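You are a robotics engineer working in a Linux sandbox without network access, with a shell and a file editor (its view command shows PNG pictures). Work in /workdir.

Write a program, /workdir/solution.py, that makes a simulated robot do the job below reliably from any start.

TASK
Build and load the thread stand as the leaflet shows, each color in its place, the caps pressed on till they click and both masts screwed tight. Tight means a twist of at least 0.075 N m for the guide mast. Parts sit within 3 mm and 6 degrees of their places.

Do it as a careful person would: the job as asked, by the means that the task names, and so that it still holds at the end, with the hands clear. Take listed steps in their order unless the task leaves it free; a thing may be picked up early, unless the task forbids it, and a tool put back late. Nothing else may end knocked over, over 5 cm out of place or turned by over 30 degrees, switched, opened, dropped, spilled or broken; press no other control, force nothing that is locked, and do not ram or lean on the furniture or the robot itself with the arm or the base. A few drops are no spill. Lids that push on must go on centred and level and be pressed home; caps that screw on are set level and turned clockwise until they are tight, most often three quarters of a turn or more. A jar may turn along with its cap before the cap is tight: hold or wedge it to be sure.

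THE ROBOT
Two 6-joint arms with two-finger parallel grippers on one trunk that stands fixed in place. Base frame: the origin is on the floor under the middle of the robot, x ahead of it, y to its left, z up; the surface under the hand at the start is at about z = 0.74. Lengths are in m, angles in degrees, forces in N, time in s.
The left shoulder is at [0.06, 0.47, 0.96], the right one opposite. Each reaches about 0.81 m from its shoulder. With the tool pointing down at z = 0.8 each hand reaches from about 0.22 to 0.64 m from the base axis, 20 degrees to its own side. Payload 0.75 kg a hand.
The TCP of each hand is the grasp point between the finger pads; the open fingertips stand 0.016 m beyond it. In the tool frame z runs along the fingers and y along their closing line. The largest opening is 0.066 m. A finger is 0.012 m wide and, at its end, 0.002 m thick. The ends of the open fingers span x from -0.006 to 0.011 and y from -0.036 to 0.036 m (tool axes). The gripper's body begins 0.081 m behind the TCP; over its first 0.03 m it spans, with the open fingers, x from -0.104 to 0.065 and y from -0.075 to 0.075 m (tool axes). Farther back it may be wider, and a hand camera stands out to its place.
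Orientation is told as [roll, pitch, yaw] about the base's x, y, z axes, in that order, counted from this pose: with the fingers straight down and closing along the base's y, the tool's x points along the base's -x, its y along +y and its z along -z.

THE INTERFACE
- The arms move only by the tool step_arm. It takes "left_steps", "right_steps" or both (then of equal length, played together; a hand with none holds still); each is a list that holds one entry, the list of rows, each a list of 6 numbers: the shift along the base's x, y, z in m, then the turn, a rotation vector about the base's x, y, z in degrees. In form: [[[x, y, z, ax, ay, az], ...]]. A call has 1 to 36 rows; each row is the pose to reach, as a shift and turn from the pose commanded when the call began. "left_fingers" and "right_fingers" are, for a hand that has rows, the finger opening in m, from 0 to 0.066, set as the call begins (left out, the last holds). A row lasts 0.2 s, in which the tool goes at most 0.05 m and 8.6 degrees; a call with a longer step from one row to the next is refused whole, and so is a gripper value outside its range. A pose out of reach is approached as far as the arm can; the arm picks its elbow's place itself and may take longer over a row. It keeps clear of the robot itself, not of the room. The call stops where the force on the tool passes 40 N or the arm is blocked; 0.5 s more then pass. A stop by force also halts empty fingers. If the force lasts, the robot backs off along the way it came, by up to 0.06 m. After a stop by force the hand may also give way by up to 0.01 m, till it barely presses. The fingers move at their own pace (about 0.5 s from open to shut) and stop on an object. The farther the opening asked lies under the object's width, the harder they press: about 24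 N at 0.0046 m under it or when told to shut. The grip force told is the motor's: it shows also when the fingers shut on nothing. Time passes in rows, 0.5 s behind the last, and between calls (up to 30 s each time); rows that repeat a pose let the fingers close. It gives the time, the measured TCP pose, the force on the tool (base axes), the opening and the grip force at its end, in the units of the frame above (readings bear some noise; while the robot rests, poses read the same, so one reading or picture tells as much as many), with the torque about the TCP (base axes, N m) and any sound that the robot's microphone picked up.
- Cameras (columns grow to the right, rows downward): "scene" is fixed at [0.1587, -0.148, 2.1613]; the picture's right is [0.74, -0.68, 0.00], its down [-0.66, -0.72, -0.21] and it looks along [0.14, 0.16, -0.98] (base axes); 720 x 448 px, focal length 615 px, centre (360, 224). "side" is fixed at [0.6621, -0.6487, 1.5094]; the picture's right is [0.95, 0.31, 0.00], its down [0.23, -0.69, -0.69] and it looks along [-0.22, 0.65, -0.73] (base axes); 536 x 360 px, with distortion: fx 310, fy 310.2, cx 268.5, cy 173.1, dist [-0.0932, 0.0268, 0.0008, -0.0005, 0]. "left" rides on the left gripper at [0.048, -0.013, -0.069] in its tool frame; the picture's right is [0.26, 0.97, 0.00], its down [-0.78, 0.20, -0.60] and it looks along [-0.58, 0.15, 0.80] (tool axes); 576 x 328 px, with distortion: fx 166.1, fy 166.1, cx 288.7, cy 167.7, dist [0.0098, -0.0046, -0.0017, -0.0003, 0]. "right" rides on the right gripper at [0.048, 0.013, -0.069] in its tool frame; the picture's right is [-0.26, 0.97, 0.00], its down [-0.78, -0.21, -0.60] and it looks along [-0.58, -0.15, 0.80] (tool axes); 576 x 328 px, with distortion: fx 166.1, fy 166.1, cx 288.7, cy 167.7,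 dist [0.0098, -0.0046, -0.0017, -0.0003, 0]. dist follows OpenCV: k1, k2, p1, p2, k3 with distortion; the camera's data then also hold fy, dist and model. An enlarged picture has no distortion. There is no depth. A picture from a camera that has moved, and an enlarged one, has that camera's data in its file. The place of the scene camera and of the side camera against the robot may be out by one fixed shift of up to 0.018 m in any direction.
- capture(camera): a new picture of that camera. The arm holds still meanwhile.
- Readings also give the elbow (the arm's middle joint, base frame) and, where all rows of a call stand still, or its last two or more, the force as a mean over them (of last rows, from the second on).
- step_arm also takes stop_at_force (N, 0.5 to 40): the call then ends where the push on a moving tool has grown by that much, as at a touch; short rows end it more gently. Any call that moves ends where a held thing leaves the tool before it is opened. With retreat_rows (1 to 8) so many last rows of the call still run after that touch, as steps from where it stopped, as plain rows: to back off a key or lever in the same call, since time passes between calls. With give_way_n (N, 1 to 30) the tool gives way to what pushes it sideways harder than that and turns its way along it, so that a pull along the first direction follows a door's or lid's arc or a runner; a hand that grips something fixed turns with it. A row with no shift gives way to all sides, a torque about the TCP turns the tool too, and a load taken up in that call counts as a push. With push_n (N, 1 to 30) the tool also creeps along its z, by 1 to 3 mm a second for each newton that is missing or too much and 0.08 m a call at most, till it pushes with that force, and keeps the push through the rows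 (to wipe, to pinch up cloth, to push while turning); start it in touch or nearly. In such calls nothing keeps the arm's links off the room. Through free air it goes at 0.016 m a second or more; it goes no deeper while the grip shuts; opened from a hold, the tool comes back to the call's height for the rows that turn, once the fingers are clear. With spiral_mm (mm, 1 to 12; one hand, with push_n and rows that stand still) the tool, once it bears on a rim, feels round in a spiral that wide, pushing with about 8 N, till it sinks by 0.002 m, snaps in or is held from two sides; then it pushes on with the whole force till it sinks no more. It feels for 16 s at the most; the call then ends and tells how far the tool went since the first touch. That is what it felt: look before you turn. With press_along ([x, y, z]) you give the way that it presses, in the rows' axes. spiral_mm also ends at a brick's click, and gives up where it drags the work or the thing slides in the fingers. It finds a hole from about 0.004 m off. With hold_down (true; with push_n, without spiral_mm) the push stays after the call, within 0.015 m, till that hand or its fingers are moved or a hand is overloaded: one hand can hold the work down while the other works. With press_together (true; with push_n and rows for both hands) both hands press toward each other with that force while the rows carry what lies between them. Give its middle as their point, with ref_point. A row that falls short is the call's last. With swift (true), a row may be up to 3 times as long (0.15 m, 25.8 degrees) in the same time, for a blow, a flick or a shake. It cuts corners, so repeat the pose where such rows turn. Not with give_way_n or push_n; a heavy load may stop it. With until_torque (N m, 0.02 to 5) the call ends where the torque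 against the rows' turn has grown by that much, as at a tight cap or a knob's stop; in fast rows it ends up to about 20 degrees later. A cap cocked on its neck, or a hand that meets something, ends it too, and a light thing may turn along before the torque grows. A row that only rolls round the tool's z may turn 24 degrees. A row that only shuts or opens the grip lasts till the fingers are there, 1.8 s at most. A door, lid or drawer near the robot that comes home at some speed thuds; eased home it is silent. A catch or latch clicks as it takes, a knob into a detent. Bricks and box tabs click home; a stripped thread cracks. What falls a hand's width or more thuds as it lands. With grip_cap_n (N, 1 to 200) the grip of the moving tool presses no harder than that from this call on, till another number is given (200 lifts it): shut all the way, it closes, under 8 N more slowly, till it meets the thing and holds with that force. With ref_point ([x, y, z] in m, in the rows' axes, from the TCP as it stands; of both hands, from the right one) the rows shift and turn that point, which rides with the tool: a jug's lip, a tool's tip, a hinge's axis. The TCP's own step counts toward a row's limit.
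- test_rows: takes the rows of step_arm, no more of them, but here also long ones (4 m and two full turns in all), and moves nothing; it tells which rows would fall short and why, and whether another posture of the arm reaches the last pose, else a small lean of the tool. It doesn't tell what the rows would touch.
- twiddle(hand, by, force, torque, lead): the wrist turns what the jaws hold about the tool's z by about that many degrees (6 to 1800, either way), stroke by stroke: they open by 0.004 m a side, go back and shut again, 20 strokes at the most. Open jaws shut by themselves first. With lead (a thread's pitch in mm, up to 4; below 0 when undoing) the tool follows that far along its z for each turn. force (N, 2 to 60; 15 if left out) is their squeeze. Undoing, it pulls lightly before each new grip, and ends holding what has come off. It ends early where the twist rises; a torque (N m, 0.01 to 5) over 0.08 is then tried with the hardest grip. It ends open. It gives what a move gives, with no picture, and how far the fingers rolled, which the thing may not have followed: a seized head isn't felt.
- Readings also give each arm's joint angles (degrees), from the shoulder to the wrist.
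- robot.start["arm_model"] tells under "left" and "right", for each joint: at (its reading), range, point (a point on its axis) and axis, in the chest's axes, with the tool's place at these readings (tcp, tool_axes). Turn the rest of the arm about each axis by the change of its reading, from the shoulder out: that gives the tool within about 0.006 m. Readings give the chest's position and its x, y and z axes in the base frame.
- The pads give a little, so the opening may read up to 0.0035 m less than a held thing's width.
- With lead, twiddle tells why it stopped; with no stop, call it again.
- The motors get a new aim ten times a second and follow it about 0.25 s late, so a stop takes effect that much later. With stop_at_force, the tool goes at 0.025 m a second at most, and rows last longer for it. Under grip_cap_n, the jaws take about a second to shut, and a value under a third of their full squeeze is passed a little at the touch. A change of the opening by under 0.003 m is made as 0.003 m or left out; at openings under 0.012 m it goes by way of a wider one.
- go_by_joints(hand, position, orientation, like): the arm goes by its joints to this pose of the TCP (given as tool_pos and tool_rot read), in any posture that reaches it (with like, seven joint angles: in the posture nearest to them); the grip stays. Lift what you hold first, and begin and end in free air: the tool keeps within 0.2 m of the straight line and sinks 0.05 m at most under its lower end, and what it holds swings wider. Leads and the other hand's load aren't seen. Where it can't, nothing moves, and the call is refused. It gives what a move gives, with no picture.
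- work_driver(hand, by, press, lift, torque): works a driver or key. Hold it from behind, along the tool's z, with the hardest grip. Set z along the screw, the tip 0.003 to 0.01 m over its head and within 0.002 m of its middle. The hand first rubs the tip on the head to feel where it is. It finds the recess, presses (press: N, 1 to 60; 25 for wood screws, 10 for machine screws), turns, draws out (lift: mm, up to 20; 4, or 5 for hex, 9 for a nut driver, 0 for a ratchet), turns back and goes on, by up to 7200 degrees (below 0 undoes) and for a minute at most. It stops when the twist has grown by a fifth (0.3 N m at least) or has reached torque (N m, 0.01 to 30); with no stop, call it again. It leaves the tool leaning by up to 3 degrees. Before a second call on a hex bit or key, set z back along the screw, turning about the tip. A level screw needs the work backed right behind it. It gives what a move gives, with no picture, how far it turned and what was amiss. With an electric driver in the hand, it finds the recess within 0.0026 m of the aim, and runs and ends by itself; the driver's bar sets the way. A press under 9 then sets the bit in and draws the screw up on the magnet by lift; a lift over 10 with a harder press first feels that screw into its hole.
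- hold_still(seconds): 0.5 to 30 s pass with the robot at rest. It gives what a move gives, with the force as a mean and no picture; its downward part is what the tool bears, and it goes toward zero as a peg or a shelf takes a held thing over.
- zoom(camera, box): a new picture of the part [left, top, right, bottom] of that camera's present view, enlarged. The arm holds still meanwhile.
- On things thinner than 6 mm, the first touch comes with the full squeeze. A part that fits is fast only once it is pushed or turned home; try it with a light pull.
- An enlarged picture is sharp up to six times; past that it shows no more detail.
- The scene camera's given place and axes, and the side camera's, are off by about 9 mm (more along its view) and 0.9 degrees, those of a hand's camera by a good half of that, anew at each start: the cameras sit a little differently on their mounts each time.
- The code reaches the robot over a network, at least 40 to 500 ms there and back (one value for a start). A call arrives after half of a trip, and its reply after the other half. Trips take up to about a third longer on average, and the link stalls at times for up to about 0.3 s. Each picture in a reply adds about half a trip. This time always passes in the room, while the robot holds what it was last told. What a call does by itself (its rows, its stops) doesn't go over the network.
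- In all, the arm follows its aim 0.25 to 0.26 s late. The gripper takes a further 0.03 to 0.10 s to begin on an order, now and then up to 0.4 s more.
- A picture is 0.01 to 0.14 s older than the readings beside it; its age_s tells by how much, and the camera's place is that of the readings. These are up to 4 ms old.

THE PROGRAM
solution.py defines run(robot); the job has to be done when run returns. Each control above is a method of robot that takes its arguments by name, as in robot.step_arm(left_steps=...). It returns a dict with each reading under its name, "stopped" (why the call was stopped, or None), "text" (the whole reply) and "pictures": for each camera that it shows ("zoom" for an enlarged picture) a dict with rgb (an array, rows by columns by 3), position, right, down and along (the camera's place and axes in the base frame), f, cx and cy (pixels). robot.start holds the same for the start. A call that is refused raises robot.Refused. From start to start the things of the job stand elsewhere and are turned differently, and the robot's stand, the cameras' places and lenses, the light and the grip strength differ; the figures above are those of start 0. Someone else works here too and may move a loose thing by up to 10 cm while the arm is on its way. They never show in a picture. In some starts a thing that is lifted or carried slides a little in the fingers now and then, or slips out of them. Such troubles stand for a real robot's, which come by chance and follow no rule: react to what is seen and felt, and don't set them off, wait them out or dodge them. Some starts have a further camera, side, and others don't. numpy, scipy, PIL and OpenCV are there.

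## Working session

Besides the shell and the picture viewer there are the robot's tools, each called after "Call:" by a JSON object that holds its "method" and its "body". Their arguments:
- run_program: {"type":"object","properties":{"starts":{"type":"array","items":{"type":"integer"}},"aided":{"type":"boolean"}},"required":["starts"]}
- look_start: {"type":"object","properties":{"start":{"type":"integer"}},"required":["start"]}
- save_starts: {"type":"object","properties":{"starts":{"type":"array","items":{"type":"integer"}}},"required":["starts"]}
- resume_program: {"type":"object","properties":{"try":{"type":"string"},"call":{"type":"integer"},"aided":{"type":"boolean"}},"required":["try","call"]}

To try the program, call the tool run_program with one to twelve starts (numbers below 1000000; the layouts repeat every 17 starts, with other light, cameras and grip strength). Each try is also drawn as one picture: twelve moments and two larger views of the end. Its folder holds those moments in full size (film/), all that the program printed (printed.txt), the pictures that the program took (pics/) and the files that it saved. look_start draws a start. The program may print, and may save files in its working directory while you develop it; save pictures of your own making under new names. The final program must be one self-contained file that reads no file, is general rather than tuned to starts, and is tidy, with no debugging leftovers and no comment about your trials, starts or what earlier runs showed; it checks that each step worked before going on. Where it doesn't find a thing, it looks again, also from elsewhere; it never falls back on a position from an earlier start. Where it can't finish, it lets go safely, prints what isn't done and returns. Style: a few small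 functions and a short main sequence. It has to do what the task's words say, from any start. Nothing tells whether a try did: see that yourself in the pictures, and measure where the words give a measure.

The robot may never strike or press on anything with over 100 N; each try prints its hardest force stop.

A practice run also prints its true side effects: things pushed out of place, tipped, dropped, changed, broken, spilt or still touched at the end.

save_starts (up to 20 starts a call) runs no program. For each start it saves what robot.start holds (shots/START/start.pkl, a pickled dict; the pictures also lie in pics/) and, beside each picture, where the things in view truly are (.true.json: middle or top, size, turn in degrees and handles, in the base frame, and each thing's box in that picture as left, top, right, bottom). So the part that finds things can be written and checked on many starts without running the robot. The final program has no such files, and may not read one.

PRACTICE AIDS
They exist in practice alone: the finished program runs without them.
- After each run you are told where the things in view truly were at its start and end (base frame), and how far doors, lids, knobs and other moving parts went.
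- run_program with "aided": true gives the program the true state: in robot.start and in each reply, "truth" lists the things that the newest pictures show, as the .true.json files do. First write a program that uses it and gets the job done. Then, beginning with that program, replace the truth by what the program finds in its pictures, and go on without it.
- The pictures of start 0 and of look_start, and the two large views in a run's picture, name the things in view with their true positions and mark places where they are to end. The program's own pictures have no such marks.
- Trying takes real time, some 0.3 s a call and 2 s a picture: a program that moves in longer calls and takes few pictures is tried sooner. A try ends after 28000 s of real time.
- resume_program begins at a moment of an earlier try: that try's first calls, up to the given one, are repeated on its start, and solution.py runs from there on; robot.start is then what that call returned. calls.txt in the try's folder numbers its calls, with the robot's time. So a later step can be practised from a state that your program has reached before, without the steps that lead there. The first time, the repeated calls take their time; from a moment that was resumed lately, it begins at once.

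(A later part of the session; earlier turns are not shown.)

```bash
cd /workdir && cat src/40_vision.py src/50_world.py
```

```text
# ---------------------------------------------------------------- pictures

def camera_pose(picture):
    U, _, V = np.linalg.svd(np.c_[picture['right'], picture['down'], picture['along']])
    return frame(picture['position'], U @ V)


def view_of(camera, picture):
    return View(camera, picture['rgb'], picture['f'], np.array([picture['cx'], picture['cy']]) - 0.5)


class View:
    """A picture without distortion; poses given to it are in the camera's frame."""

    def __init__(self, camera, rgb, f, centre):
        self.camera, self.rgb, self.f, self.centre = camera, rgb, f, centre
        self.size, self.tensors = np.array(rgb.shape[1::-1]), {}

    @cached_property
    def lab(self):
        return cv2.cvtColor(self.rgb.astype(np.float32) / 255, cv2.COLOR_RGB2Lab)

    def around(self, points):
        """The part of the view that shows these points."""
        uv = self.pixels(points)
        low, high = np.clip(uv.min(0) - 50, 0, self.size - 9).astype(int), np.maximum(uv.max(0) + 50, 9).astype(int)
        return View(self.camera, self.rgb[low[1]:high[1], low[0]:high[0]], self.f, self.centre - low)

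    def pixels(self, points):
        return self.centre + self.f * points[..., :2] / np.maximum(points[..., 2:], 1e-3)

    def shows(self, uv):
        return (uv > 3).all(-1) & (uv < self.size - 4).all(-1)

    def hue(self):
        """Colour, whatever the light's strength."""
        lab = cv2.GaussianBlur(self.lab, (0, 0), 0.8)
        return lab[..., 1:] / (lab[..., :1] + 16)

    def contrast(self, uv, normals, blur):
        """The step in colour across the normals at the pixels uv (n, k, 2)."""
        if blur not in self.tensors:
            self.tensors[blur] = edge_tensor(self.lab, blur)
        return across(cv2.remap(self.tensors[blur], uv.astype(np.float32), None, cv2.INTER_LINEAR), normals)

    def outline(self, shape, C, hiders=(), gap=4):
        """The shape's visible edge points, with their pixels and normals."""
        eye = inv(C)[:3, 3]
        points, tangents = shape.edges(eye, gap * norm(eye - shape.middle) / self.f)
        seen = put(C, points)
        uv = self.pixels(seen)
        keep = (seen[:, 2] > 0.01) & self.shows(uv)
        for other, pose, grow in hiders:
            back = inv(pose)
            keep[keep] = ~other.hides(back[:3, 3], put(back, seen[keep]), grow)
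        way = unit(self.pixels(put(C, points + 1e-4 * tangents)) - uv)
        return points[keep], uv[keep], np.c_[-way[:, 1], way[:, 0]][keep]

    def match(self, uv, normals, reach, blur):
        """The nearest clear edge along each normal, and a weight for it."""
        k = np.arange(-int(2 * reach) - 1, int(2 * reach) + 2) / 2
        e = self.contrast(uv[:, None] + k[:, None] * normals[:, None], normals[:, None], blur)
        inner = e[:, 1:-1]
        merit = np.minimum(inner, 10 + 0.2 * inner) * np.exp(-(k[1:-1] / reach) ** 2)
        merit *= (inner > e[:, :-2]) & (inner >= e[:, 2:])
        i, j = np.arange(len(uv)), merit.argmax(1) + 1
        a, b, c = e[i, j - 1], e[i, j], e[i, j + 1]
        found = merit.max(1) > 0
        offset = np.where(found, k[j] + 0.25 * (a - c) / np.minimum(a - 2 * b + c, -1e-6), 0)
        return uv + offset[:, None] * normals, found * np.clip((b - 1.5) / 5, 0, 1)

    def slide(self, uv, normals, spread):
        """Merits and shifts of a whole outline whose place has this covariance in pixels."""
        reach = np.minimum(3.5 * np.sqrt(np.diag(spread)) + 2, 130)
        blur = 1.0 if reach.max() < 14 else 1.5 if reach.max() < 35 else 2.5
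        shifts = np.stack(np.meshgrid(*[np.arange(-int(r / blur), int(r / blur) + 1) * blur for r in reach]), -1)
        flat, few = shifts.reshape(-1, 2), slice(None, None, 1 + len(uv) // 120)
        merit = np.minimum(self.contrast(uv[few, None] + flat, normals[few, None], blur), 10).mean(0)
        merit *= np.exp(-0.015 * (flat @ np.linalg.inv(spread + np.eye(2)) * flat).sum(1))
        merit = merit.reshape(shifts.shape[:2]).astype(np.float32)
        peaks = (merit == cv2.dilate(merit, np.ones((5, 5)))) & (merit >= 0.8 * merit.max())
        return zip(merit[peaks], shifts[peaks])


def edge_tensor(lab, blur):
    smooth = cv2.GaussianBlur(lab, (0, 0), blur) * np.float32([1, 1.5, 1.5]) * (blur / 13)
    gx, gy = cv2.Scharr(smooth, -1, 1, 0), cv2.Scharr(smooth, -1, 0, 1)
    return np.dstack([(gx * gx).sum(2), (gx * gy).sum(2), (gy * gy).sum(2)])


def across(tensor, normals):
    (xx, xy, yy), (nx, ny) = np.moveaxis(tensor, -1, 0), np.moveaxis(normals, -1, 0)
    return np.sqrt(np.maximum(3 * (xx * nx * nx + 2 * xy * nx * ny + yy * ny * ny) - 2 * (xx + yy), 0))


def pixel_slopes(view, C, points):
    """How the points' pixels move with a small twist of their frame: (n, 2, 6)."""
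    seen = put(C, points)
    moves = np.stack([np.broadcast_to(a, points.shape) for a in np.eye(3)] + [np.cross(a, points) for a in np.eye(3)], 1)
    moves = moves @ C[:3, :3].T
    slopes = (moves[..., :2] - moves[..., 2:] * (seen[:, :2] / seen[:, 2:])[:, None]) * view.f / seen[:, None, 2:]
    return slopes.transpose(0, 2, 1)


def refine(view, shape, C, prior, x, hiders, reaches):
    """Pulls the pose C @ twist(x) onto the edges. Gives x, the picture's information and the share that fits."""
    for reach in reaches:
        points, uv, normals = view.outline(shape, C @ twist(x), hiders)
        if len(points) < 12:
            return x, np.zeros((6, 6)), 0.0
        edge, weight = view.match(uv, normals, reach, 1.5 if reach > 4 else 1.0)
        J = (pixel_slopes(view, C @ twist(x), points) * normals[:, :, None]).sum(1)
        off, step = ((edge - uv) * normals).sum(1), np.zeros(6)
        for scale in (0.7, 0.4, 0.3, 0.3):
            w = weight / (1 + ((off - J @ step) / (scale * reach)) ** 2)
            H = J.T @ (J * w[:, None])
            step = np.linalg.solve(H + prior, J.T @ (w * off) - prior @ x)
        x = untwist(twist(x) @ twist(step))
    return x, H, np.mean(weight * (abs(off - J @ step) < 1))


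def fit(view, shape, C, spread, hiders=()):
    """Fits a shape that is expected at the pose C with this covariance; as refine, but searches first."""
    points, uv, normals = view.outline(shape, C, hiders)
    if len(points) < 12:
        return np.zeros(6), np.zeros((6, 6)), 0.0
    slopes = pixel_slopes(view, C, points)
    J, prior = slopes.mean(0), np.linalg.inv(spread)
    gain = spread @ J.T @ np.linalg.inv(J @ spread @ J.T + 0.1 * np.eye(2))
    left = spread - gain @ J @ spread
    rest = np.sqrt(np.einsum('nai,ij,naj->n', slopes, left, slopes).mean())
    draws = np.random.default_rng(0).multivariate_normal(np.zeros(6), left, int(min(rest ** 2 / 2, 60)), check_valid='ignore')
    starts = []
    for x in np.vstack([np.zeros(6), draws]):
        uv, normals = view.outline(shape, C @ twist(x), hiders)[1:]
        if len(uv) >= 12:
            starts += [(merit, x + gain @ shift) for merit, shift in view.slide(uv, normals, J @ spread @ J.T)]
    reaches = [r for r in (10, 7, 5) if r < 2.5 * rest] + [3, 2.5, 2, 2]
    fits = [refine(view, shape, C, prior, x, hiders, reaches)
            for _, x in sorted(starts, key=lambda s: -s[0])[:3 + len(draws) // 6]]
    return max(fits, key=lambda f: f[2] * np.exp(-0.01 * f[0] @ prior @ f[0]))

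# ---------------------------------------------------------------- the estimate of arms, cameras and things

def spread(flat, height, tilt, yaw=0.01):
    """Standard deviations of a pose, from mm and degrees."""
    return np.r_[np.array([flat, flat, height]) * MM, np.array([tilt, tilt, yaw]) * DEG]


def covariance(deviations, axes):
    """That of a pose whose deviations are told in the frame axes."""
    R = axes[:3, :3]
    A = np.block([[R, np.cross(axes[:3, 3], R.T).T], [0 * R, R]]) * deviations
    return A @ A.T


class Thing:
    """Its pose is kept in the frame of its carrier: a hand's name, another thing, or None for the room."""

    def __init__(self, kind, pose, at, carrier):
        self.kind, self.shape, self.pose, self.at, self.carrier = kind, SHAPES[kind], pose, at, carrier
        self.colour, self.fitting, self.done = None, 0, False

    def __str__(self):
        return f'{self.colour} {self.kind}' if self.colour else self.kind


class World:
    """An extended Kalman filter."""

    def __init__(self, scene_pose):
        self.x, self.P = np.zeros(0), np.zeros((0, 0))
        self.arm = {hand: self.extend(ARM_SPREAD) for hand in SIDE}
        self.scene, self.scene_pose = self.extend(spread(12, 16, 0.9, 0.9)), scene_pose
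        self.q, self.width, self.mount, self.things, self.table = {}, {}, {}, [], None

    def extend(self, deviations):
        at = np.arange(len(deviations)) + len(self.x)
        self.x, self.P = np.pad(self.x, (0, len(at))), np.pad(self.P, (0, len(at)))
        self.P[at, at] = deviations ** 2
        return at

    def add(self, kind, pose=np.eye(4), carrier=None):
        self.things.append(Thing(kind, pose, self.extend(np.zeros(6)), carrier))
        return self.things[-1]

    def all(self, kind):
        return [t for t in self.things if t.kind == kind]

    def table_points(self):
        return put(self.camera('scene'), self.table)

    def tool(self, hand, x=None):
        return forward(hand, self.q[hand], (self.x if x is None else x)[self.arm[hand]])

    def camera(self, name, x=None):
        x = self.x if x is None else x
        if name == 'scene':
            return self.scene_pose @ twist(x[self.scene])
        return self.tool(name, x) @ self.mount[name] @ twist(x[self.arm[name]][SEAT])

    def own(self, thing, x=None):
        return thing.pose @ twist((self.x if x is None else x)[thing.at])

    def pose(self, item, x=None):
        if isinstance(item, Thing):
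            return self.pose(item.carrier, x) @ self.own(item, x)
        return self.tool(item, x) if item else np.eye(4)

    def columns(self, *items):
        """The entries of the state that these things and cameras depend on."""
        return set().union(*[{*i.at, *self.columns(i.carrier)} if isinstance(i, Thing) else self.arm.get(i, self.scene)
                             for i in items if i])

    def joints(self, hand, T, near=np.zeros(6)):
        return backward(hand, T, self.x[self.arm[hand]], near)

    def moved(self, hand, q):
        """Takes new joint readings; the passing joint errors fade as the arm moves."""
        keep = np.exp(-abs(q - self.q.get(hand, q)).max() / (25 * DEG))
        at = self.arm[hand][DRIFT]
        self.x[at] *= keep
        self.P[at] *= keep
        self.P[:, at] *= keep
        self.P[at, at] += (1 - keep ** 2) * DRIFT_SPREAD ** 2
        self.q[hand] = q

    def doubt(self, thing, deviations, point=None, axes=np.eye(4)):
        """A covariance of the thing's pose, told along the axes and about a point: its origin, if none is given."""
        pose = self.pose(thing)
        return covariance(deviations, inv(pose) @ frame(pose[:3, 3] if point is None else point, axes[:3, :3]))

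    def loosen(self, thing, doubt):
        self.P[np.ix_(thing.at, thing.at)] += doubt

    def reset(self, thing, pose, carrier=None):
        """Forgets where the thing was and takes this pose for certain."""
        thing.pose, thing.carrier = pose, carrier
        self.x[thing.at] = self.P[thing.at] = self.P[:, thing.at] = 0

    def hand_over(self, thing, carrier):
        """Gives the thing, where it is, to another carrier."""
        pose_of = lambda x: inv(self.pose(carrier, x)) @ self.pose(thing, x)
        pose, F = pose_of(self.x), np.eye(len(self.x))
        F[thing.at] = jacobian(lambda x: untwist(inv(pose) @ pose_of(x)), self.x, self.columns(thing, carrier))[1]
        self.P = F @ self.P @ F.T
        thing.pose, thing.carrier, self.x[thing.at] = pose, carrier, 0

    def update(self, measure, columns, H, h):
        """Takes a measurement of measure(x) in information form: matrix H and vector h."""
        x = self.x
        for _ in range(2):
            value, G = jacobian(measure, x, columns)
            K = self.P @ G.T @ np.linalg.inv(np.eye(len(H)) + H @ G @ self.P @ G.T)
            x = self.x + K @ (h - H @ (value + G @ (self.x - x)))
        P = self.P - K @ H @ G @ self.P
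        self.x, self.P = x, (P + P.T) / 2

    def insist(self, measure, items, deviations):
        """Takes the knowledge that measure(x) is about zero."""
        self.update(measure, self.columns(*items), np.diag(np.asarray(deviations) ** -2.0), np.zeros(len(deviations)))

    def hand_shape(self, hand):
        return hand_shape(round(self.width[hand], 3))

    def hiders(self, camera, *sought):
        """All that may stand between the camera and what is sought."""
        back = inv(self.camera(camera))
        found = [(t.shape, back @ self.pose(t), 0.5 * MM) for t in self.things if t not in sought]
        for hand in SIDE:
            shape = finger_shape(round(self.width[hand] + 4 * MM, 3)) if hand == camera else self.hand_shape(hand)
            found.append((shape, back @ self.tool(hand), 1.5 * MM))
        return found

    def observe(self, view, shape, item, hiders, least, doubt=0, near=None):
        """Fits the shape of a thing or hand in the view and takes the fit in, if at least this share of it fits.

        The search covers the covariance near, or else the estimate's own and a doubt whether the thing has moved.
        """
        C = inv(self.camera(view.camera)) @ self.pose(item)
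        deviation = lambda x: untwist(inv(self.camera(view.camera, x) @ C) @ self.pose(item, x))
        G = jacobian(deviation, self.x, self.columns(view.camera, item))[1]
        ray = put(inv(C), [0, 0, 0]) - shape.middle
        floor = np.diag(spread(0.08, 0.08, 0.1, 0.1) ** 2)
        floor[:3, :3] += np.outer(ray, ray) * 0.003 ** 2
        S = G @ self.P @ G.T + floor
        search = S + doubt if near is None else near + floor
        x, H, share = fit(view, shape, C, search, hiders)
        pull, soften = np.linalg.solve(search, x), np.linalg.inv(np.eye(6) + H @ floor)
        H, h = soften @ H, soften @ (H @ x + pull)
        moved = evidence(S + doubt, H, h) - evidence(S, H, h)
        trace('see', view, shape, C, x, hiders, share, np.sqrt(x @ pull), item, moved)  # DEV
        if share < least or x @ pull > 36:
            return False
        if moved > 4:
            self.loosen(item, doubt)
        self.update(deviation, self.columns(view.camera, item), H, h)
        return True

    def see(self, view, thing, least, doubt=0, near=None):
        return self.observe(view, thing.shape, thing, self.hiders(view.camera, thing), least, doubt, near)


def evidence(S, H, h):
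    """The log of how well the covariance S accounts for a measurement in information form."""
    return (h @ np.linalg.solve(np.linalg.inv(S) + H, h) - np.linalg.slogdet(np.eye(6) + H @ S)[1]) / 2


@lru_cache(None)
def finger_shape(width):
    return Shape(*fingers(width))


@lru_cache(None)
def hand_shape(width):
    return Shape(*PALM, *fingers(width))
```

```bash
cd /workdir && cat src/60_robot.py src/65_motion.py src/66_survey.py src/68_look.py
```

```text
# ---------------------------------------------------------------- driving the robot

PLAY = np.array([0.17, 1.1, 0.4, 0.2, 0.25, 0.2]) * DEG   # friction holds a joint this far either side of its rest
STIFFNESS = np.array([43, 265, 227, 10, 37, 10])          # N m per radian
SAG = np.array([0, -1.2, -0.35, 0, -0.1, 0]) * DEG        # the mean of command minus reading


class Rig:
    """The robot together with the estimate of its world."""

    def __init__(self, robot):
        self.robot, start = robot, robot.start
        self.lens = {name: start['pictures'][name] for name in ('scene', 'left', 'right')}
        self.world = World(camera_pose(self.lens['scene']))
        self.slack, self.sounds = {hand: np.zeros(6) for hand in SIDE}, ''
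        self.take(start)
        for hand in SIDE:
            self.world.mount[hand] = inv(forward(hand, self.world.q[hand])) @ camera_pose(self.lens[hand])

    def take(self, reply):
        """Takes in the readings of a reply."""
        self.reading = reply
        self.sounds += str(reply.get('heard', ''))
        for hand, side in SIDE.items():
            R = Rotation.from_euler('xyz', reply[hand + '_tool_rot'], degrees=True).as_matrix() @ DOWN
            coarse = np.delete(reply[hand + '_joint angles'], 2) * DEG * [-side, 1, 1, -side, 1, -side]
            self.world.moved(hand, polish(hand, frame(reply[hand + '_tool_pos'], R), coarse))
            self.world.width[hand] = reply[hand + '_width']
        return reply

    def call(self, tool, **arguments):
        try:
            return self.take(getattr(self.robot, tool)(**arguments))
        except self.robot.Refused as refusal:
            raise Failed(f'{tool} was refused: {refusal}')

    def drive(self, hand, path, width=None, pace=1.0, touching=False, **options):
        """Moves through joint readings, with the commands led by what friction will hold back."""
        world, commands = self.world, []
        at, slack = world.q[hand], self.slack[hand]
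        before = at + SAG + slack
        for q in path:
            lead = np.where(abs(q - at) > 0.01 * DEG, np.sign(q - at) * PLAY, np.clip(slack, -PLAY, PLAY))
            first, last = at + SAG + slack, q + SAG + lead
            if abs(lead - slack).max() > 0.3 * DEG and abs(q - at).max() < 6 * DEG:
                commands += list(np.linspace(first, at + SAG + lead, 1 + row_count(hand, first, at + SAG + lead, 1))[1:])
                first = commands[-1]
            commands += list(np.linspace(first, last, 1 + row_count(hand, first, last, pace))[1:])
            at, slack = q, lead
        commands.append(commands[-1])
        if width is not None:
            options[hand + '_fingers'] = float(width)
        for i in range(0, len(commands), 36):
            rows = [row(forward(hand, before), forward(hand, c)) for c in commands[i:i + 36]]
            reply = self.call('step_arm', **{hand + '_steps': [rows]}, **options)
            before = commands[i:i + 36][-1]
            lag = before - SAG - world.q[hand]
            trace('drive', hand, lag, at - world.q[hand], reply)  # DEV
            if reply['stopped'] or ('out of reach' in reply['text'] and abs(lag).max() > 4 * DEG):
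                self.slack[hand] = -SAG
                raise Failed(f"the {hand} hand was stopped: {reply['stopped'] or 'out of reach'}")
        self.slack[hand] = lag if touching else slack + 0.4 * (lag - slack)
        return reply

    def swing(self, hand, q):
        """Goes by the joints, which takes the wrist safely through lying straight."""
        T, side = forward(hand, q + SAG), SIDE[hand]
        reply = self.call('go_by_joints', hand=hand, position=T[:3, 3].tolist(),
                          orientation=Rotation.from_matrix(T[:3, :3] @ DOWN).as_euler('xyz', degrees=True).tolist(),
                          like=np.insert(q / DEG * [-side, 1, 1, -side, 1, -side], 2, 0).tolist())
        self.slack[hand] = q - self.world.q[hand]
        trace('drive', hand, self.slack[hand], self.slack[hand], reply)  # DEV
        if reply['stopped']:
            raise Failed(f"the {hand} hand was stopped: {reply['stopped']}")

    def fingers(self, hand, width):
        """Sets the opening and gives the one that is reached."""
        self.call('step_arm', **{hand + '_steps': [[[0.0] * 6] * 3], hand + '_fingers': float(width)})
        return self.world.width[hand]

    def picture(self, camera, points=None, margin=0.0):
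        """An enlarged picture around points of the world, or the whole view."""
        lens, world = self.lens[camera], self.world
        size = np.array(lens['rgb'].shape[1::-1])
        middle, half = size / 2, size / 2
        if points is not None:
            seen = put(inv(world.camera(camera)), points)
            depth = np.maximum(seen[:, 2:], 0.02)
            uv = np.array([lens['cx'], lens['cy']]) + lens['f'] * seen[:, :2] / depth
            low = np.clip((uv - lens['f'] * margin / depth).min(0), 0, size)
            high = np.clip((uv + lens['f'] * margin / depth).max(0), 0, size)
            half = size / 2 * np.clip(((high - low) / size).max(), 1 / 6, 1)
            middle = np.clip((low + high) / 2, half, size - half)
        corners = [int(round(v)) for v in np.r_[middle - half, middle + half]]
        picture = self.robot.zoom(camera=camera, box=corners)['pictures']['zoom']
        if camera in SIDE:
            world.moved(camera, polish(camera, camera_pose(picture) @ inv(world.mount[camera]), world.q[camera]))
        return view_of(camera, picture)


def polish(hand, T, q):
    """The joints near q that give the pose T as read, which is finer than the angles as read."""
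    scale = np.r_[[1 / (0.05 * MM)] * 3, [1 / (0.03 * DEG)] * 3]
    for _ in range(2):
        off, J = jacobian(lambda q: scale * untwist(inv(T) @ forward(hand, q)), q)
        q = q - np.linalg.solve(J.T @ J + np.eye(6) / DEG ** 2, J.T @ off)
    return q


def row(origin, T):
    turned = Rotation.from_matrix(T[:3, :3] @ origin[:3, :3].T).as_rotvec(degrees=True)
    return [float(v) for v in np.r_[T[:3, 3] - origin[:3, 3], turned]]


def row_count(hand, a, b, pace):
    poses = [forward(hand, q) for q in np.linspace(a, b, 7)]
    steps = np.array([untwist(inv(p) @ n) for p, n in zip(poses, poses[1:])]) * 6
    most = max(norm(steps[:, :3], axis=1).max() / 0.045, norm(steps[:, 3:], axis=1).max() / (8 * DEG),
               abs(b - a).max() / (14 * DEG))
    return int(most / pace) + 1



# ---------------------------------------------------------------- moving without touching anything

PLATFORM = Shape(box(-400, 185, -620, 620, 760, 855),
                 *[Lathe([(120, 850), (85, 950), (85, 1050)], at=(60, 470 * side, 0)) for side in SIDE.values()])
HOVER = 45 * MM


def parked(hand):
    return np.array([-90 * SIDE[hand], -35, 130, 0, 85, 0]) * DEG


def obstacles(world, *skip):
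    """Shape, middle and inverse pose of all that stands about."""
    found = [(t.shape, world.pose(t)) for t in world.things if t.carrier not in SIDE and t not in skip]
    return [(shape, put(pose, shape.middle), inv(pose)) for shape, pose in found + [(PLATFORM, np.eye(4))]]


def arm_points(world, hand, q, body):
    """Points of the forearm and of the body that the tool carries."""
    elbow, wrist, tool = links(hand, q, world.x[world.arm[hand]])
    axis = np.linspace(wrist, (wrist + elbow) / 2, 8)
    return np.vstack([put(tool, body), *(axis + 0.035 * way for way in np.r_[np.eye(3), -np.eye(3)])])


def clearance(points, things):
    """How far the points stay from the table and the things, up to 4 cm."""
    least, low, high = min(0.04, points[:, 2].min() - TABLE + 2 * MM), points.min(0), points.max(0)
    for shape, middle, back in things:
        if least > 0 and norm(middle - np.clip(middle, low, high)) < shape.radius + least:
            local = put(back, points)
            near = (abs(local - shape.middle) < shape.half + least).all(1)
            if near.any():
                least = min(least, shape.distance(local[near]).min())
    return least


def line(world, hand, q, T, step=10 * MM):
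    """Joint readings along the straight way from the readings q to the tool pose T."""
    start = forward(hand, q, world.x[world.arm[hand]])
    way, path = untwist(inv(start) @ T), [q]
    count = int(max(norm(way[:3]) / step, norm(way[3:]) / (3 * DEG))) + 1
    for i in range(count):
        path.append(world.joints(hand, start @ twist(way * (i + 1) / count), path[-1]))
    return path[1:]


def glide(rig, hand, T, **options):
    return rig.drive(hand, line(rig.world, hand, rig.world.q[hand], T), **options)


def rise(rig, hand, height, **options):
    return glide(rig, hand, raised(rig.world.tool(hand), height), **options)


def lifted(world, hand, q, top):
    """Joint readings on a way up to the height top: straight as far as the joints allow, else by the shoulder alone."""
    path, tool = [q], lambda q: forward(hand, q, world.x[world.arm[hand]])
    for step in np.diff([*np.arange(tool(q)[2, 3], top - 1 * MM, 0.02), top]):
        last = path[-1]
        q = world.joints(hand, raised(tool(last), step), last)
        straight = joint_room(q) > min(0, joint_room(last)) and abs(q - last).max() < 10 * DEG
        path.append(q if straight else last - [0, step / 0.6, 0, 0, 0, 0])
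    return path


def travel(rig, hand, goal, width=None):
    """Goes to the joint readings goal, over the top of whatever stands in the way."""
    world, routes = rig.world, []
    things, ends = obstacles(world), (world.q[hand], goal)
    body = np.vstack([world.hand_shape(hand).points] +
                     [put(world.own(t), t.shape.points) for t in world.things if t.carrier == hand])
    for top in np.arange(min(forward(hand, q, world.x[world.arm[hand]])[2, 3] for q in ends), 1.25, 0.03):
        out, back = [lifted(world, hand, q, top) for q in ends]
        across = np.linspace(out[-1], back[-1], 2 + int(abs(out[-1] - back[-1]).max() / (3 * DEG)))
        routes.append((min(clearance(arm_points(world, hand, q, body), things) for q in across), out, across, back))
        if routes[-1][0] > 0.03:
            break
    least, out, across, back = max(routes, key=lambda route: route[0])
    if least < 0.01:
        raise Failed(f'there is no free way for the {hand} hand')
    if across[0, 4] * across[-1, 4] < 0:
        bent = across[:, 4] * np.sign(across[0, 4])
        rig.drive(hand, out + list(across[bent > 10 * DEG][-1:]))
        rig.swing(hand, [*across[bent < -10 * DEG], across[-1]][0])
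        out = []
    rig.drive(hand, out + back[::-1], width)


def park(rig, hand):
    if abs(rig.world.q[hand] - parked(hand)).max() > 10 * DEG:
        travel(rig, hand, parked(hand))


def reach(rig, hand, T, height, width=None):
    """Brings the hand to a height over the tool pose T, with the other one out of the way."""
    park(rig, OTHER[hand])
    travel(rig, hand, lifted(rig.world, hand, rig.world.joints(hand, T), T[2, 3] + height)[-1], width)

# ---------------------------------------------------------------- finding things from above

CELL, CELLS, CORNER = 2 * MM, (380, 720), np.array([0.2, -0.72])
COUNTS = {'base': 1, 'leaflet': 1, 'guide': 1, 'block': 1, 'cone': 3, 'seat': 3, 'cap': 2, 'reel': 2, 'mast': 2, 'bobbin': 1}


def mosaic(rig, camera):
    """A camera's whole view at three times its resolution."""
    lens = rig.lens[camera]
    whole = {key: 3 * lens[key] for key in ('f', 'cx', 'cy')}
    height, width = lens['rgb'].shape[:2]
    rgb = np.zeros((3 * height, 3 * width, 3), np.uint8)
    for i, j in np.ndindex(3, 3):
        corners = [max(i * width // 3 - 2, 0), max(j * height // 3 - 2, 0),
                   min((i + 1) * width // 3 + 2, width), min((j + 1) * height // 3 + 2, height)]
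        tile = rig.robot.zoom(camera=camera, box=corners)['pictures']['zoom']
        k = whole['f'] / tile['f']
        M = np.array([[k, 0, whole['cx'] - 0.5 - k * (tile['cx'] - 0.5)], [0, k, whole['cy'] - 0.5 - k * (tile['cy'] - 0.5)]])
        cv2.warpAffine(tile['rgb'], M, rgb.shape[1::-1], rgb, borderMode=cv2.BORDER_TRANSPARENT)
    return view_of(camera, {**whole, 'rgb': rgb})


def resting(kind, fallen):
    """The poses in which a thing may rest on the table, with its middle over the origin."""
    shape = SHAPES[kind]
    ways = [(np.eye(3), 360 if kind in ROUND else 4 * MM / shape.radius / DEG)]
    if kind == 'mast' or (fallen and kind in ROUND):
        tilts = [about(1, a) for a in np.arange(90, 135, 0.5) * DEG]
        lying = min(tilts, key=lambda R: R[2] @ shape.middle - (shape.points @ R[2]).min())
        ways = ways[:fallen] + [(lying, 4 * MM / shape.radius / DEG)]
    span = {'leaflet': 40, 'guide': 90}.get(kind, 180)
    floor = TABLE + (REST_TOP * MM if kind == 'guide' else 0)
    return [frame(R=about(2, yaw * DEG)) @ frame([*-(R @ shape.middle)[:2], floor - (shape.points @ R[2]).min()], R)
            for R, step in ways for yaw in np.arange(-span, span, step)]


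class Scan:
    """Slides the shapes of things over the table, as one view shows it."""

    def __init__(self, view, world):
        self.world = world
        self.view = View(view.camera, cv2.pyrDown(view.rgb), view.f / 2, view.centre / 2)
        hue = self.view.hue()
        wood = np.median([self.sample(hue, TABLE)[75:250, 110:610]], (0, 1, 2))
        self.odd = np.uint8(np.clip(norm(hue - wood, axis=2) / 0.2, 0, 1) * 64)
        self.free = np.ones_like(self.odd)
        tensor, axes = edge_tensor(self.view.lab, 1), self.back()[:2, :2]
        self.cues = {way: np.uint8(np.minimum(across(tensor, np.float32(unit(axes @ [-np.sin(a), np.cos(a)]))), 8) * 8)
                     for way, a in enumerate(np.arange(12) * np.pi / 12)}
        self.cues.update(thing=self.odd, table=64 - self.odd)

    def back(self):
        return inv(self.world.camera(self.view.camera))

    def sample(self, image, height):
        """The image as it falls on the grid at this height."""
        K = np.c_[np.eye(3, 2) * self.view.f, np.r_[self.view.centre, 1]]
        H = K @ self.back()[:3] @ np.c_[[0, CELL, 0, 0], [CELL, 0, 0, 0], np.r_[CORNER, height, 1]]
        return cv2.warpPerspective(image, H, CELLS[::-1], flags=cv2.INTER_NEAREST | cv2.WARP_INVERSE_MAP)

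    def pixels(self, shape, pose):
        return np.clip(self.view.pixels(put(self.back() @ pose, shape.points)), 0, self.view.size - 1).astype(np.int32)

    def cover(self, shape, pose):
        """Leaves out what a known thing accounts for."""
        hull = cv2.convexHull(self.pixels(shape, pose))
        cv2.fillConvexPoly(self.free, hull, 0)
        cv2.polylines(self.free, [hull], True, 0, 2)

    def is_free(self, shape, pose):
        u, v = self.pixels(shape, pose).T
        return self.free[v, u].mean() > 0.6

    def table(self):
        """Points of the table's top, well within its edges."""
        wood = cv2.morphologyEx(np.uint8(self.sample(self.cues['table'], TABLE) > 32), cv2.MORPH_OPEN, np.ones((9, 9)))
        _, labels, stats, _ = cv2.connectedComponentsWithStats(wood)
        hull = cv2.convexHull(cv2.findNonZero(np.uint8(labels == 1 + stats[1:, 4].argmax())))
        inner = cv2.erode(cv2.fillConvexPoly(0 * wood, hull, 1), np.ones((41, 41)), borderValue=0)
        return np.insert(CORNER + np.argwhere(inner[::20, ::20]) * 20 * CELL, 2, TABLE, 1)

    def candidates(self, kind, rests, count):
        """Merit and pose of the best few places for a thing that lies in one of the poses rests."""
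        layer = lru_cache(80)(lambda cue, height: np.uint16(self.sample(self.cues[cue] * (cue == 'table' or self.free), height)))
        (nx, ny), best, which = CELLS, np.zeros(CELLS, np.uint16), np.zeros(CELLS, int)
        for i, rest in enumerate(rests):
            merit, tests = np.zeros_like(best), probes(kind, rest)
            for (x, y, z), cue in tests:
                dx, dy = round(x / CELL), round(y / CELL)
                merit[max(-dx, 0):nx - max(dx, 0), max(-dy, 0):ny - max(dy, 0)] += \
                    layer(cue, round(z / 0.008) * 0.008)[max(dx, 0):nx + min(dx, 0), max(dy, 0):ny + min(dy, 0)]
            np.putmask(which, merit > best, i)
            np.maximum(best, merit, best)
        peaks = np.argwhere((best == cv2.dilate(best, np.ones((13, 13)))) & (best > 0))
        peaks = peaks[np.argsort(best[tuple(peaks.T)])[::-1][:count]]
        return [(best[i, j] / len(tests) / 64, frame([*CORNER + np.array([i, j]) * CELL, 0]) @ rests[which[i, j]])
                for i, j in peaks]


def probes(kind, rest):
    """Points of a thing in this pose, each with what shows there from above: an edge's way, the thing or the table."""
    shape = SHAPES[kind]
    some = lambda rows, count: np.random.default_rng(0).choice(rows[rows[:, 2] < TABLE + 0.1], count)
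    points, tangents = shape.edges(put(inv(rest), 9 * UP), 3 * MM)
    points, tangents = put(rest, points), tangents @ rest[:3, :3].T
    ways = np.round(np.arctan2(tangents[:, 1], tangents[:, 0]) / np.pi * 12) % 12
    tests = [(p[:3], p[3]) for p in some(np.c_[points, ways], 70)]
    if kind != 'block':
        tests += [(p, 'thing') for p in some(put(rest, shape.points * ([0.6, 0.6, 1] if kind in ROUND else 1)), 40)]
    if kind in ('mast', 'leaflet'):
        beside = np.vstack([points + 5 * MM * np.cross(tangents, side * UP) for side in (1, -1)])
        tests += [(p, 'table') for p in some(beside[shape.distance(put(inv(rest), beside)) > 4 * MM], 30)]
    return tests


def sweep(world, view, lost):
    """Seeks the lost things in the view, the plainest first; gives those that are still missing."""
    scan, first, lost = Scan(view, world), world.table is None, list(lost)
    for hand in SIDE:
        scan.cover(world.hand_shape(hand), world.tool(hand))
    for thing in world.things:
        if thing not in lost and thing.kind != 'base':
            scan.cover(thing.shape, world.pose(thing))
    for least in (1.15, 0.85):
        for kind in dict.fromkeys(t.kind for t in lost):
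            seekers, shape, fits = [t for t in lost if t.kind == kind], SHAPES[kind], []
            for merit, pose in scan.candidates(kind, resting(kind, not first), 2 * len(seekers) + 2):
                near = covariance(spread(3, 20 if kind == 'base' else 3, 1, 1.5), inv(pose) @ frame(put(pose, shape.middle)))
                part = view.around(put(scan.back() @ pose, shape.points))
                x, _, share = fit(part, shape, scan.back() @ pose, near, world.hiders(view.camera, *lost))
                shift = put(pose @ twist(x), shape.middle) - put(pose, shape.middle)
                fits.append((merit + share / 2, frame(shift * [1, 1, 0]) @ pose, near, part))
            trace('scan', kind, '|' + ','.join('%.0f' % (100 * f[0]) for f in fits))  # DEV
            for score, pose, near, part in sorted(fits, key=lambda f: -f[0]):
                if seekers and score > least and scan.is_free(shape, pose):
                    thing = seekers.pop()
                    world.reset(thing, pose)
                    world.loosen(thing, world.doubt(thing, spread(100, 0.2, 0.1, 20)))
                    world.see(part, thing, 0, near=near)
                    scan.cover(shape, world.pose(thing))
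                    lost.remove(thing)
    if first:
        world.table = put(scan.back(), scan.table())
    return lost


# ---------------------------------------------------------------- looking

HUES = {'cone': {'red': (0.8, 0.6), 'yellow': (0, 1), 'blue': (0.2, -1)}, 'reel': {'green': (-0.6, 0.8), 'pink': (0.9, 0.4)}}


def points_of(world, *things):
    return np.vstack([put(world.pose(t), t.shape.points) for t in things])


def slips(world, thing):
    """How a thing may have moved unseen: down and round the closing line in a hand, or else along the table."""
    middle = put(world.pose(thing), thing.shape.middle)
    if thing.carrier in SIDE:
        tool = world.tool(thing.carrier)
        return (world.doubt(thing, spread(0.1, 5, 0)) +
                world.doubt(thing, np.r_[2 * MM, 0, 2 * MM, 0, 3 * DEG, 0], put(tool, PAD), tool))
    if thing.carrier:
        return world.doubt(thing, spread(0.5, 2, 2))
    return world.doubt(thing, spread(4, 0.2, 0.1, 0.01 if thing.kind in ROUND and thing.pose[2, 2] > 0.7 else 1.5), middle)


def look(rig, camera, things, points=None, margin=12 * MM):
    """Takes a picture of the things, or of these points, and tells for each thing whether it was found."""
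    world = rig.world
    view = rig.picture(camera, points_of(world, *things) if points is None else points, margin)
    return [world.see(view, t, 0.35 if t.kind == 'mast' else 0.52, slips(world, t)) for t in things]


def overlook(rig, hand, point, swing=0.0):
    """Brings the hand's camera to where it has the point before it, if it can from the side swing."""
    world = rig.world
    for share, tilt, height in product((1, 0.5, 0), (25, 35, 10, 45, 55, -5), (0.14, 0.2, 0.26)):
        R = leaning(bearing(hand, point) + share * swing, tilt * DEG)
        T = frame(point + R[:, 2] * height / R[2, 2], R)
        q = world.joints(hand, T)
        if joint_room(q) > 4 * DEG and clearance(arm_points(world, hand, q, hand_shape(OPEN).points), obstacles(world)) > 0.03:
            return reach(rig, hand, T, 0, OPEN)
    raise Failed(f'the {hand} camera finds no place to look from')


def nearer_hand(point):
    return 'left' if point[1] > 0 else 'right'


def survey(rig, lost):
    """Seeks the lost things, and those that have left their places, from above and then with the hands' cameras."""
    world = rig.world
    for hand in SIDE:
        park(rig, hand)
    view = mosaic(rig, 'scene')
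    if world.table is not None:
        back = inv(world.camera('scene'))
        lost = lost + [t for t in world.things if t.kind in COUNTS and not t.carrier and t not in lost and
                       not world.see(view.around(put(back, points_of(world, t))), t, 0.3, slips(world, t))]
    lost = sweep(world, view, lost)
    for y, x in product((-0.35, 0.35, -0.1, 0.1), (0.4, 0.6)):
        if lost:
            overlook(rig, nearer_hand([x, y]), np.array([x, y, TABLE + 0.1]))
            lost = sweep(world, mosaic(rig, nearer_hand([x, y])), lost)
    if lost:
        raise Failed(f'the {lost[0]} was not found')


def calibrate(rig, hand):
    """Learns the errors of an arm and its camera from views of its fingers and of the base."""
    world, seen = rig.world, 0
    base = world.all('base')[0]
    for swing in (0, 50, -45):
        overlook(rig, hand, put(world.pose(base), base.shape.middle) + [0, 0.05 * SIDE[hand], 0], SIDE[hand] * swing * DEG)
        tips = finger_edges(world.width[hand])
        if not seen:
            world.observe(rig.picture(hand, put(world.tool(hand), tips.points), 12 * MM), tips, hand, (), 0.6)
        seen += look(rig, hand, [base], margin=40 * MM)[0]
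    if seen < 2:
        raise Failed(f'the {hand} camera does not find the base')


def tell_colours(rig, kind):
    """Names the colours of the cones or reels by the thread on their sides."""
    world, hues = rig.world, []
    for thing in world.all(kind):
        hand = nearer_hand(world.pose(thing)[:3, 3])
        overlook(rig, hand, world.pose(thing)[:3, 3])
        view = rig.picture(hand, points_of(world, thing), 25 * MM)
        if not world.see(view, thing, 0.52, slips(world, thing)):
            raise Failed(f'the {thing} is not where it was')
        C = inv(world.camera(hand)) @ world.pose(thing)
        side = thing.shape.points[abs(thing.shape.points[:, 2] - 25 * MM) < 15 * MM]
        uv = view.pixels(put(C, side[~thing.shape.hides(inv(C)[:3, 3], side, -1 * MM)]))
        hues.append(np.median(view.hue()[tuple(uv[view.shows(uv)].astype(int).T[::-1])], 0))
        trace('hue', kind, hues[-1])  # DEV
    names = max(permutations(HUES[kind]), key=lambda names: sum(unit(hue) @ HUES[kind][n] for hue, n in zip(hues, names)))
    for thing, name in zip(world.all(kind), names):
        thing.colour = name
```

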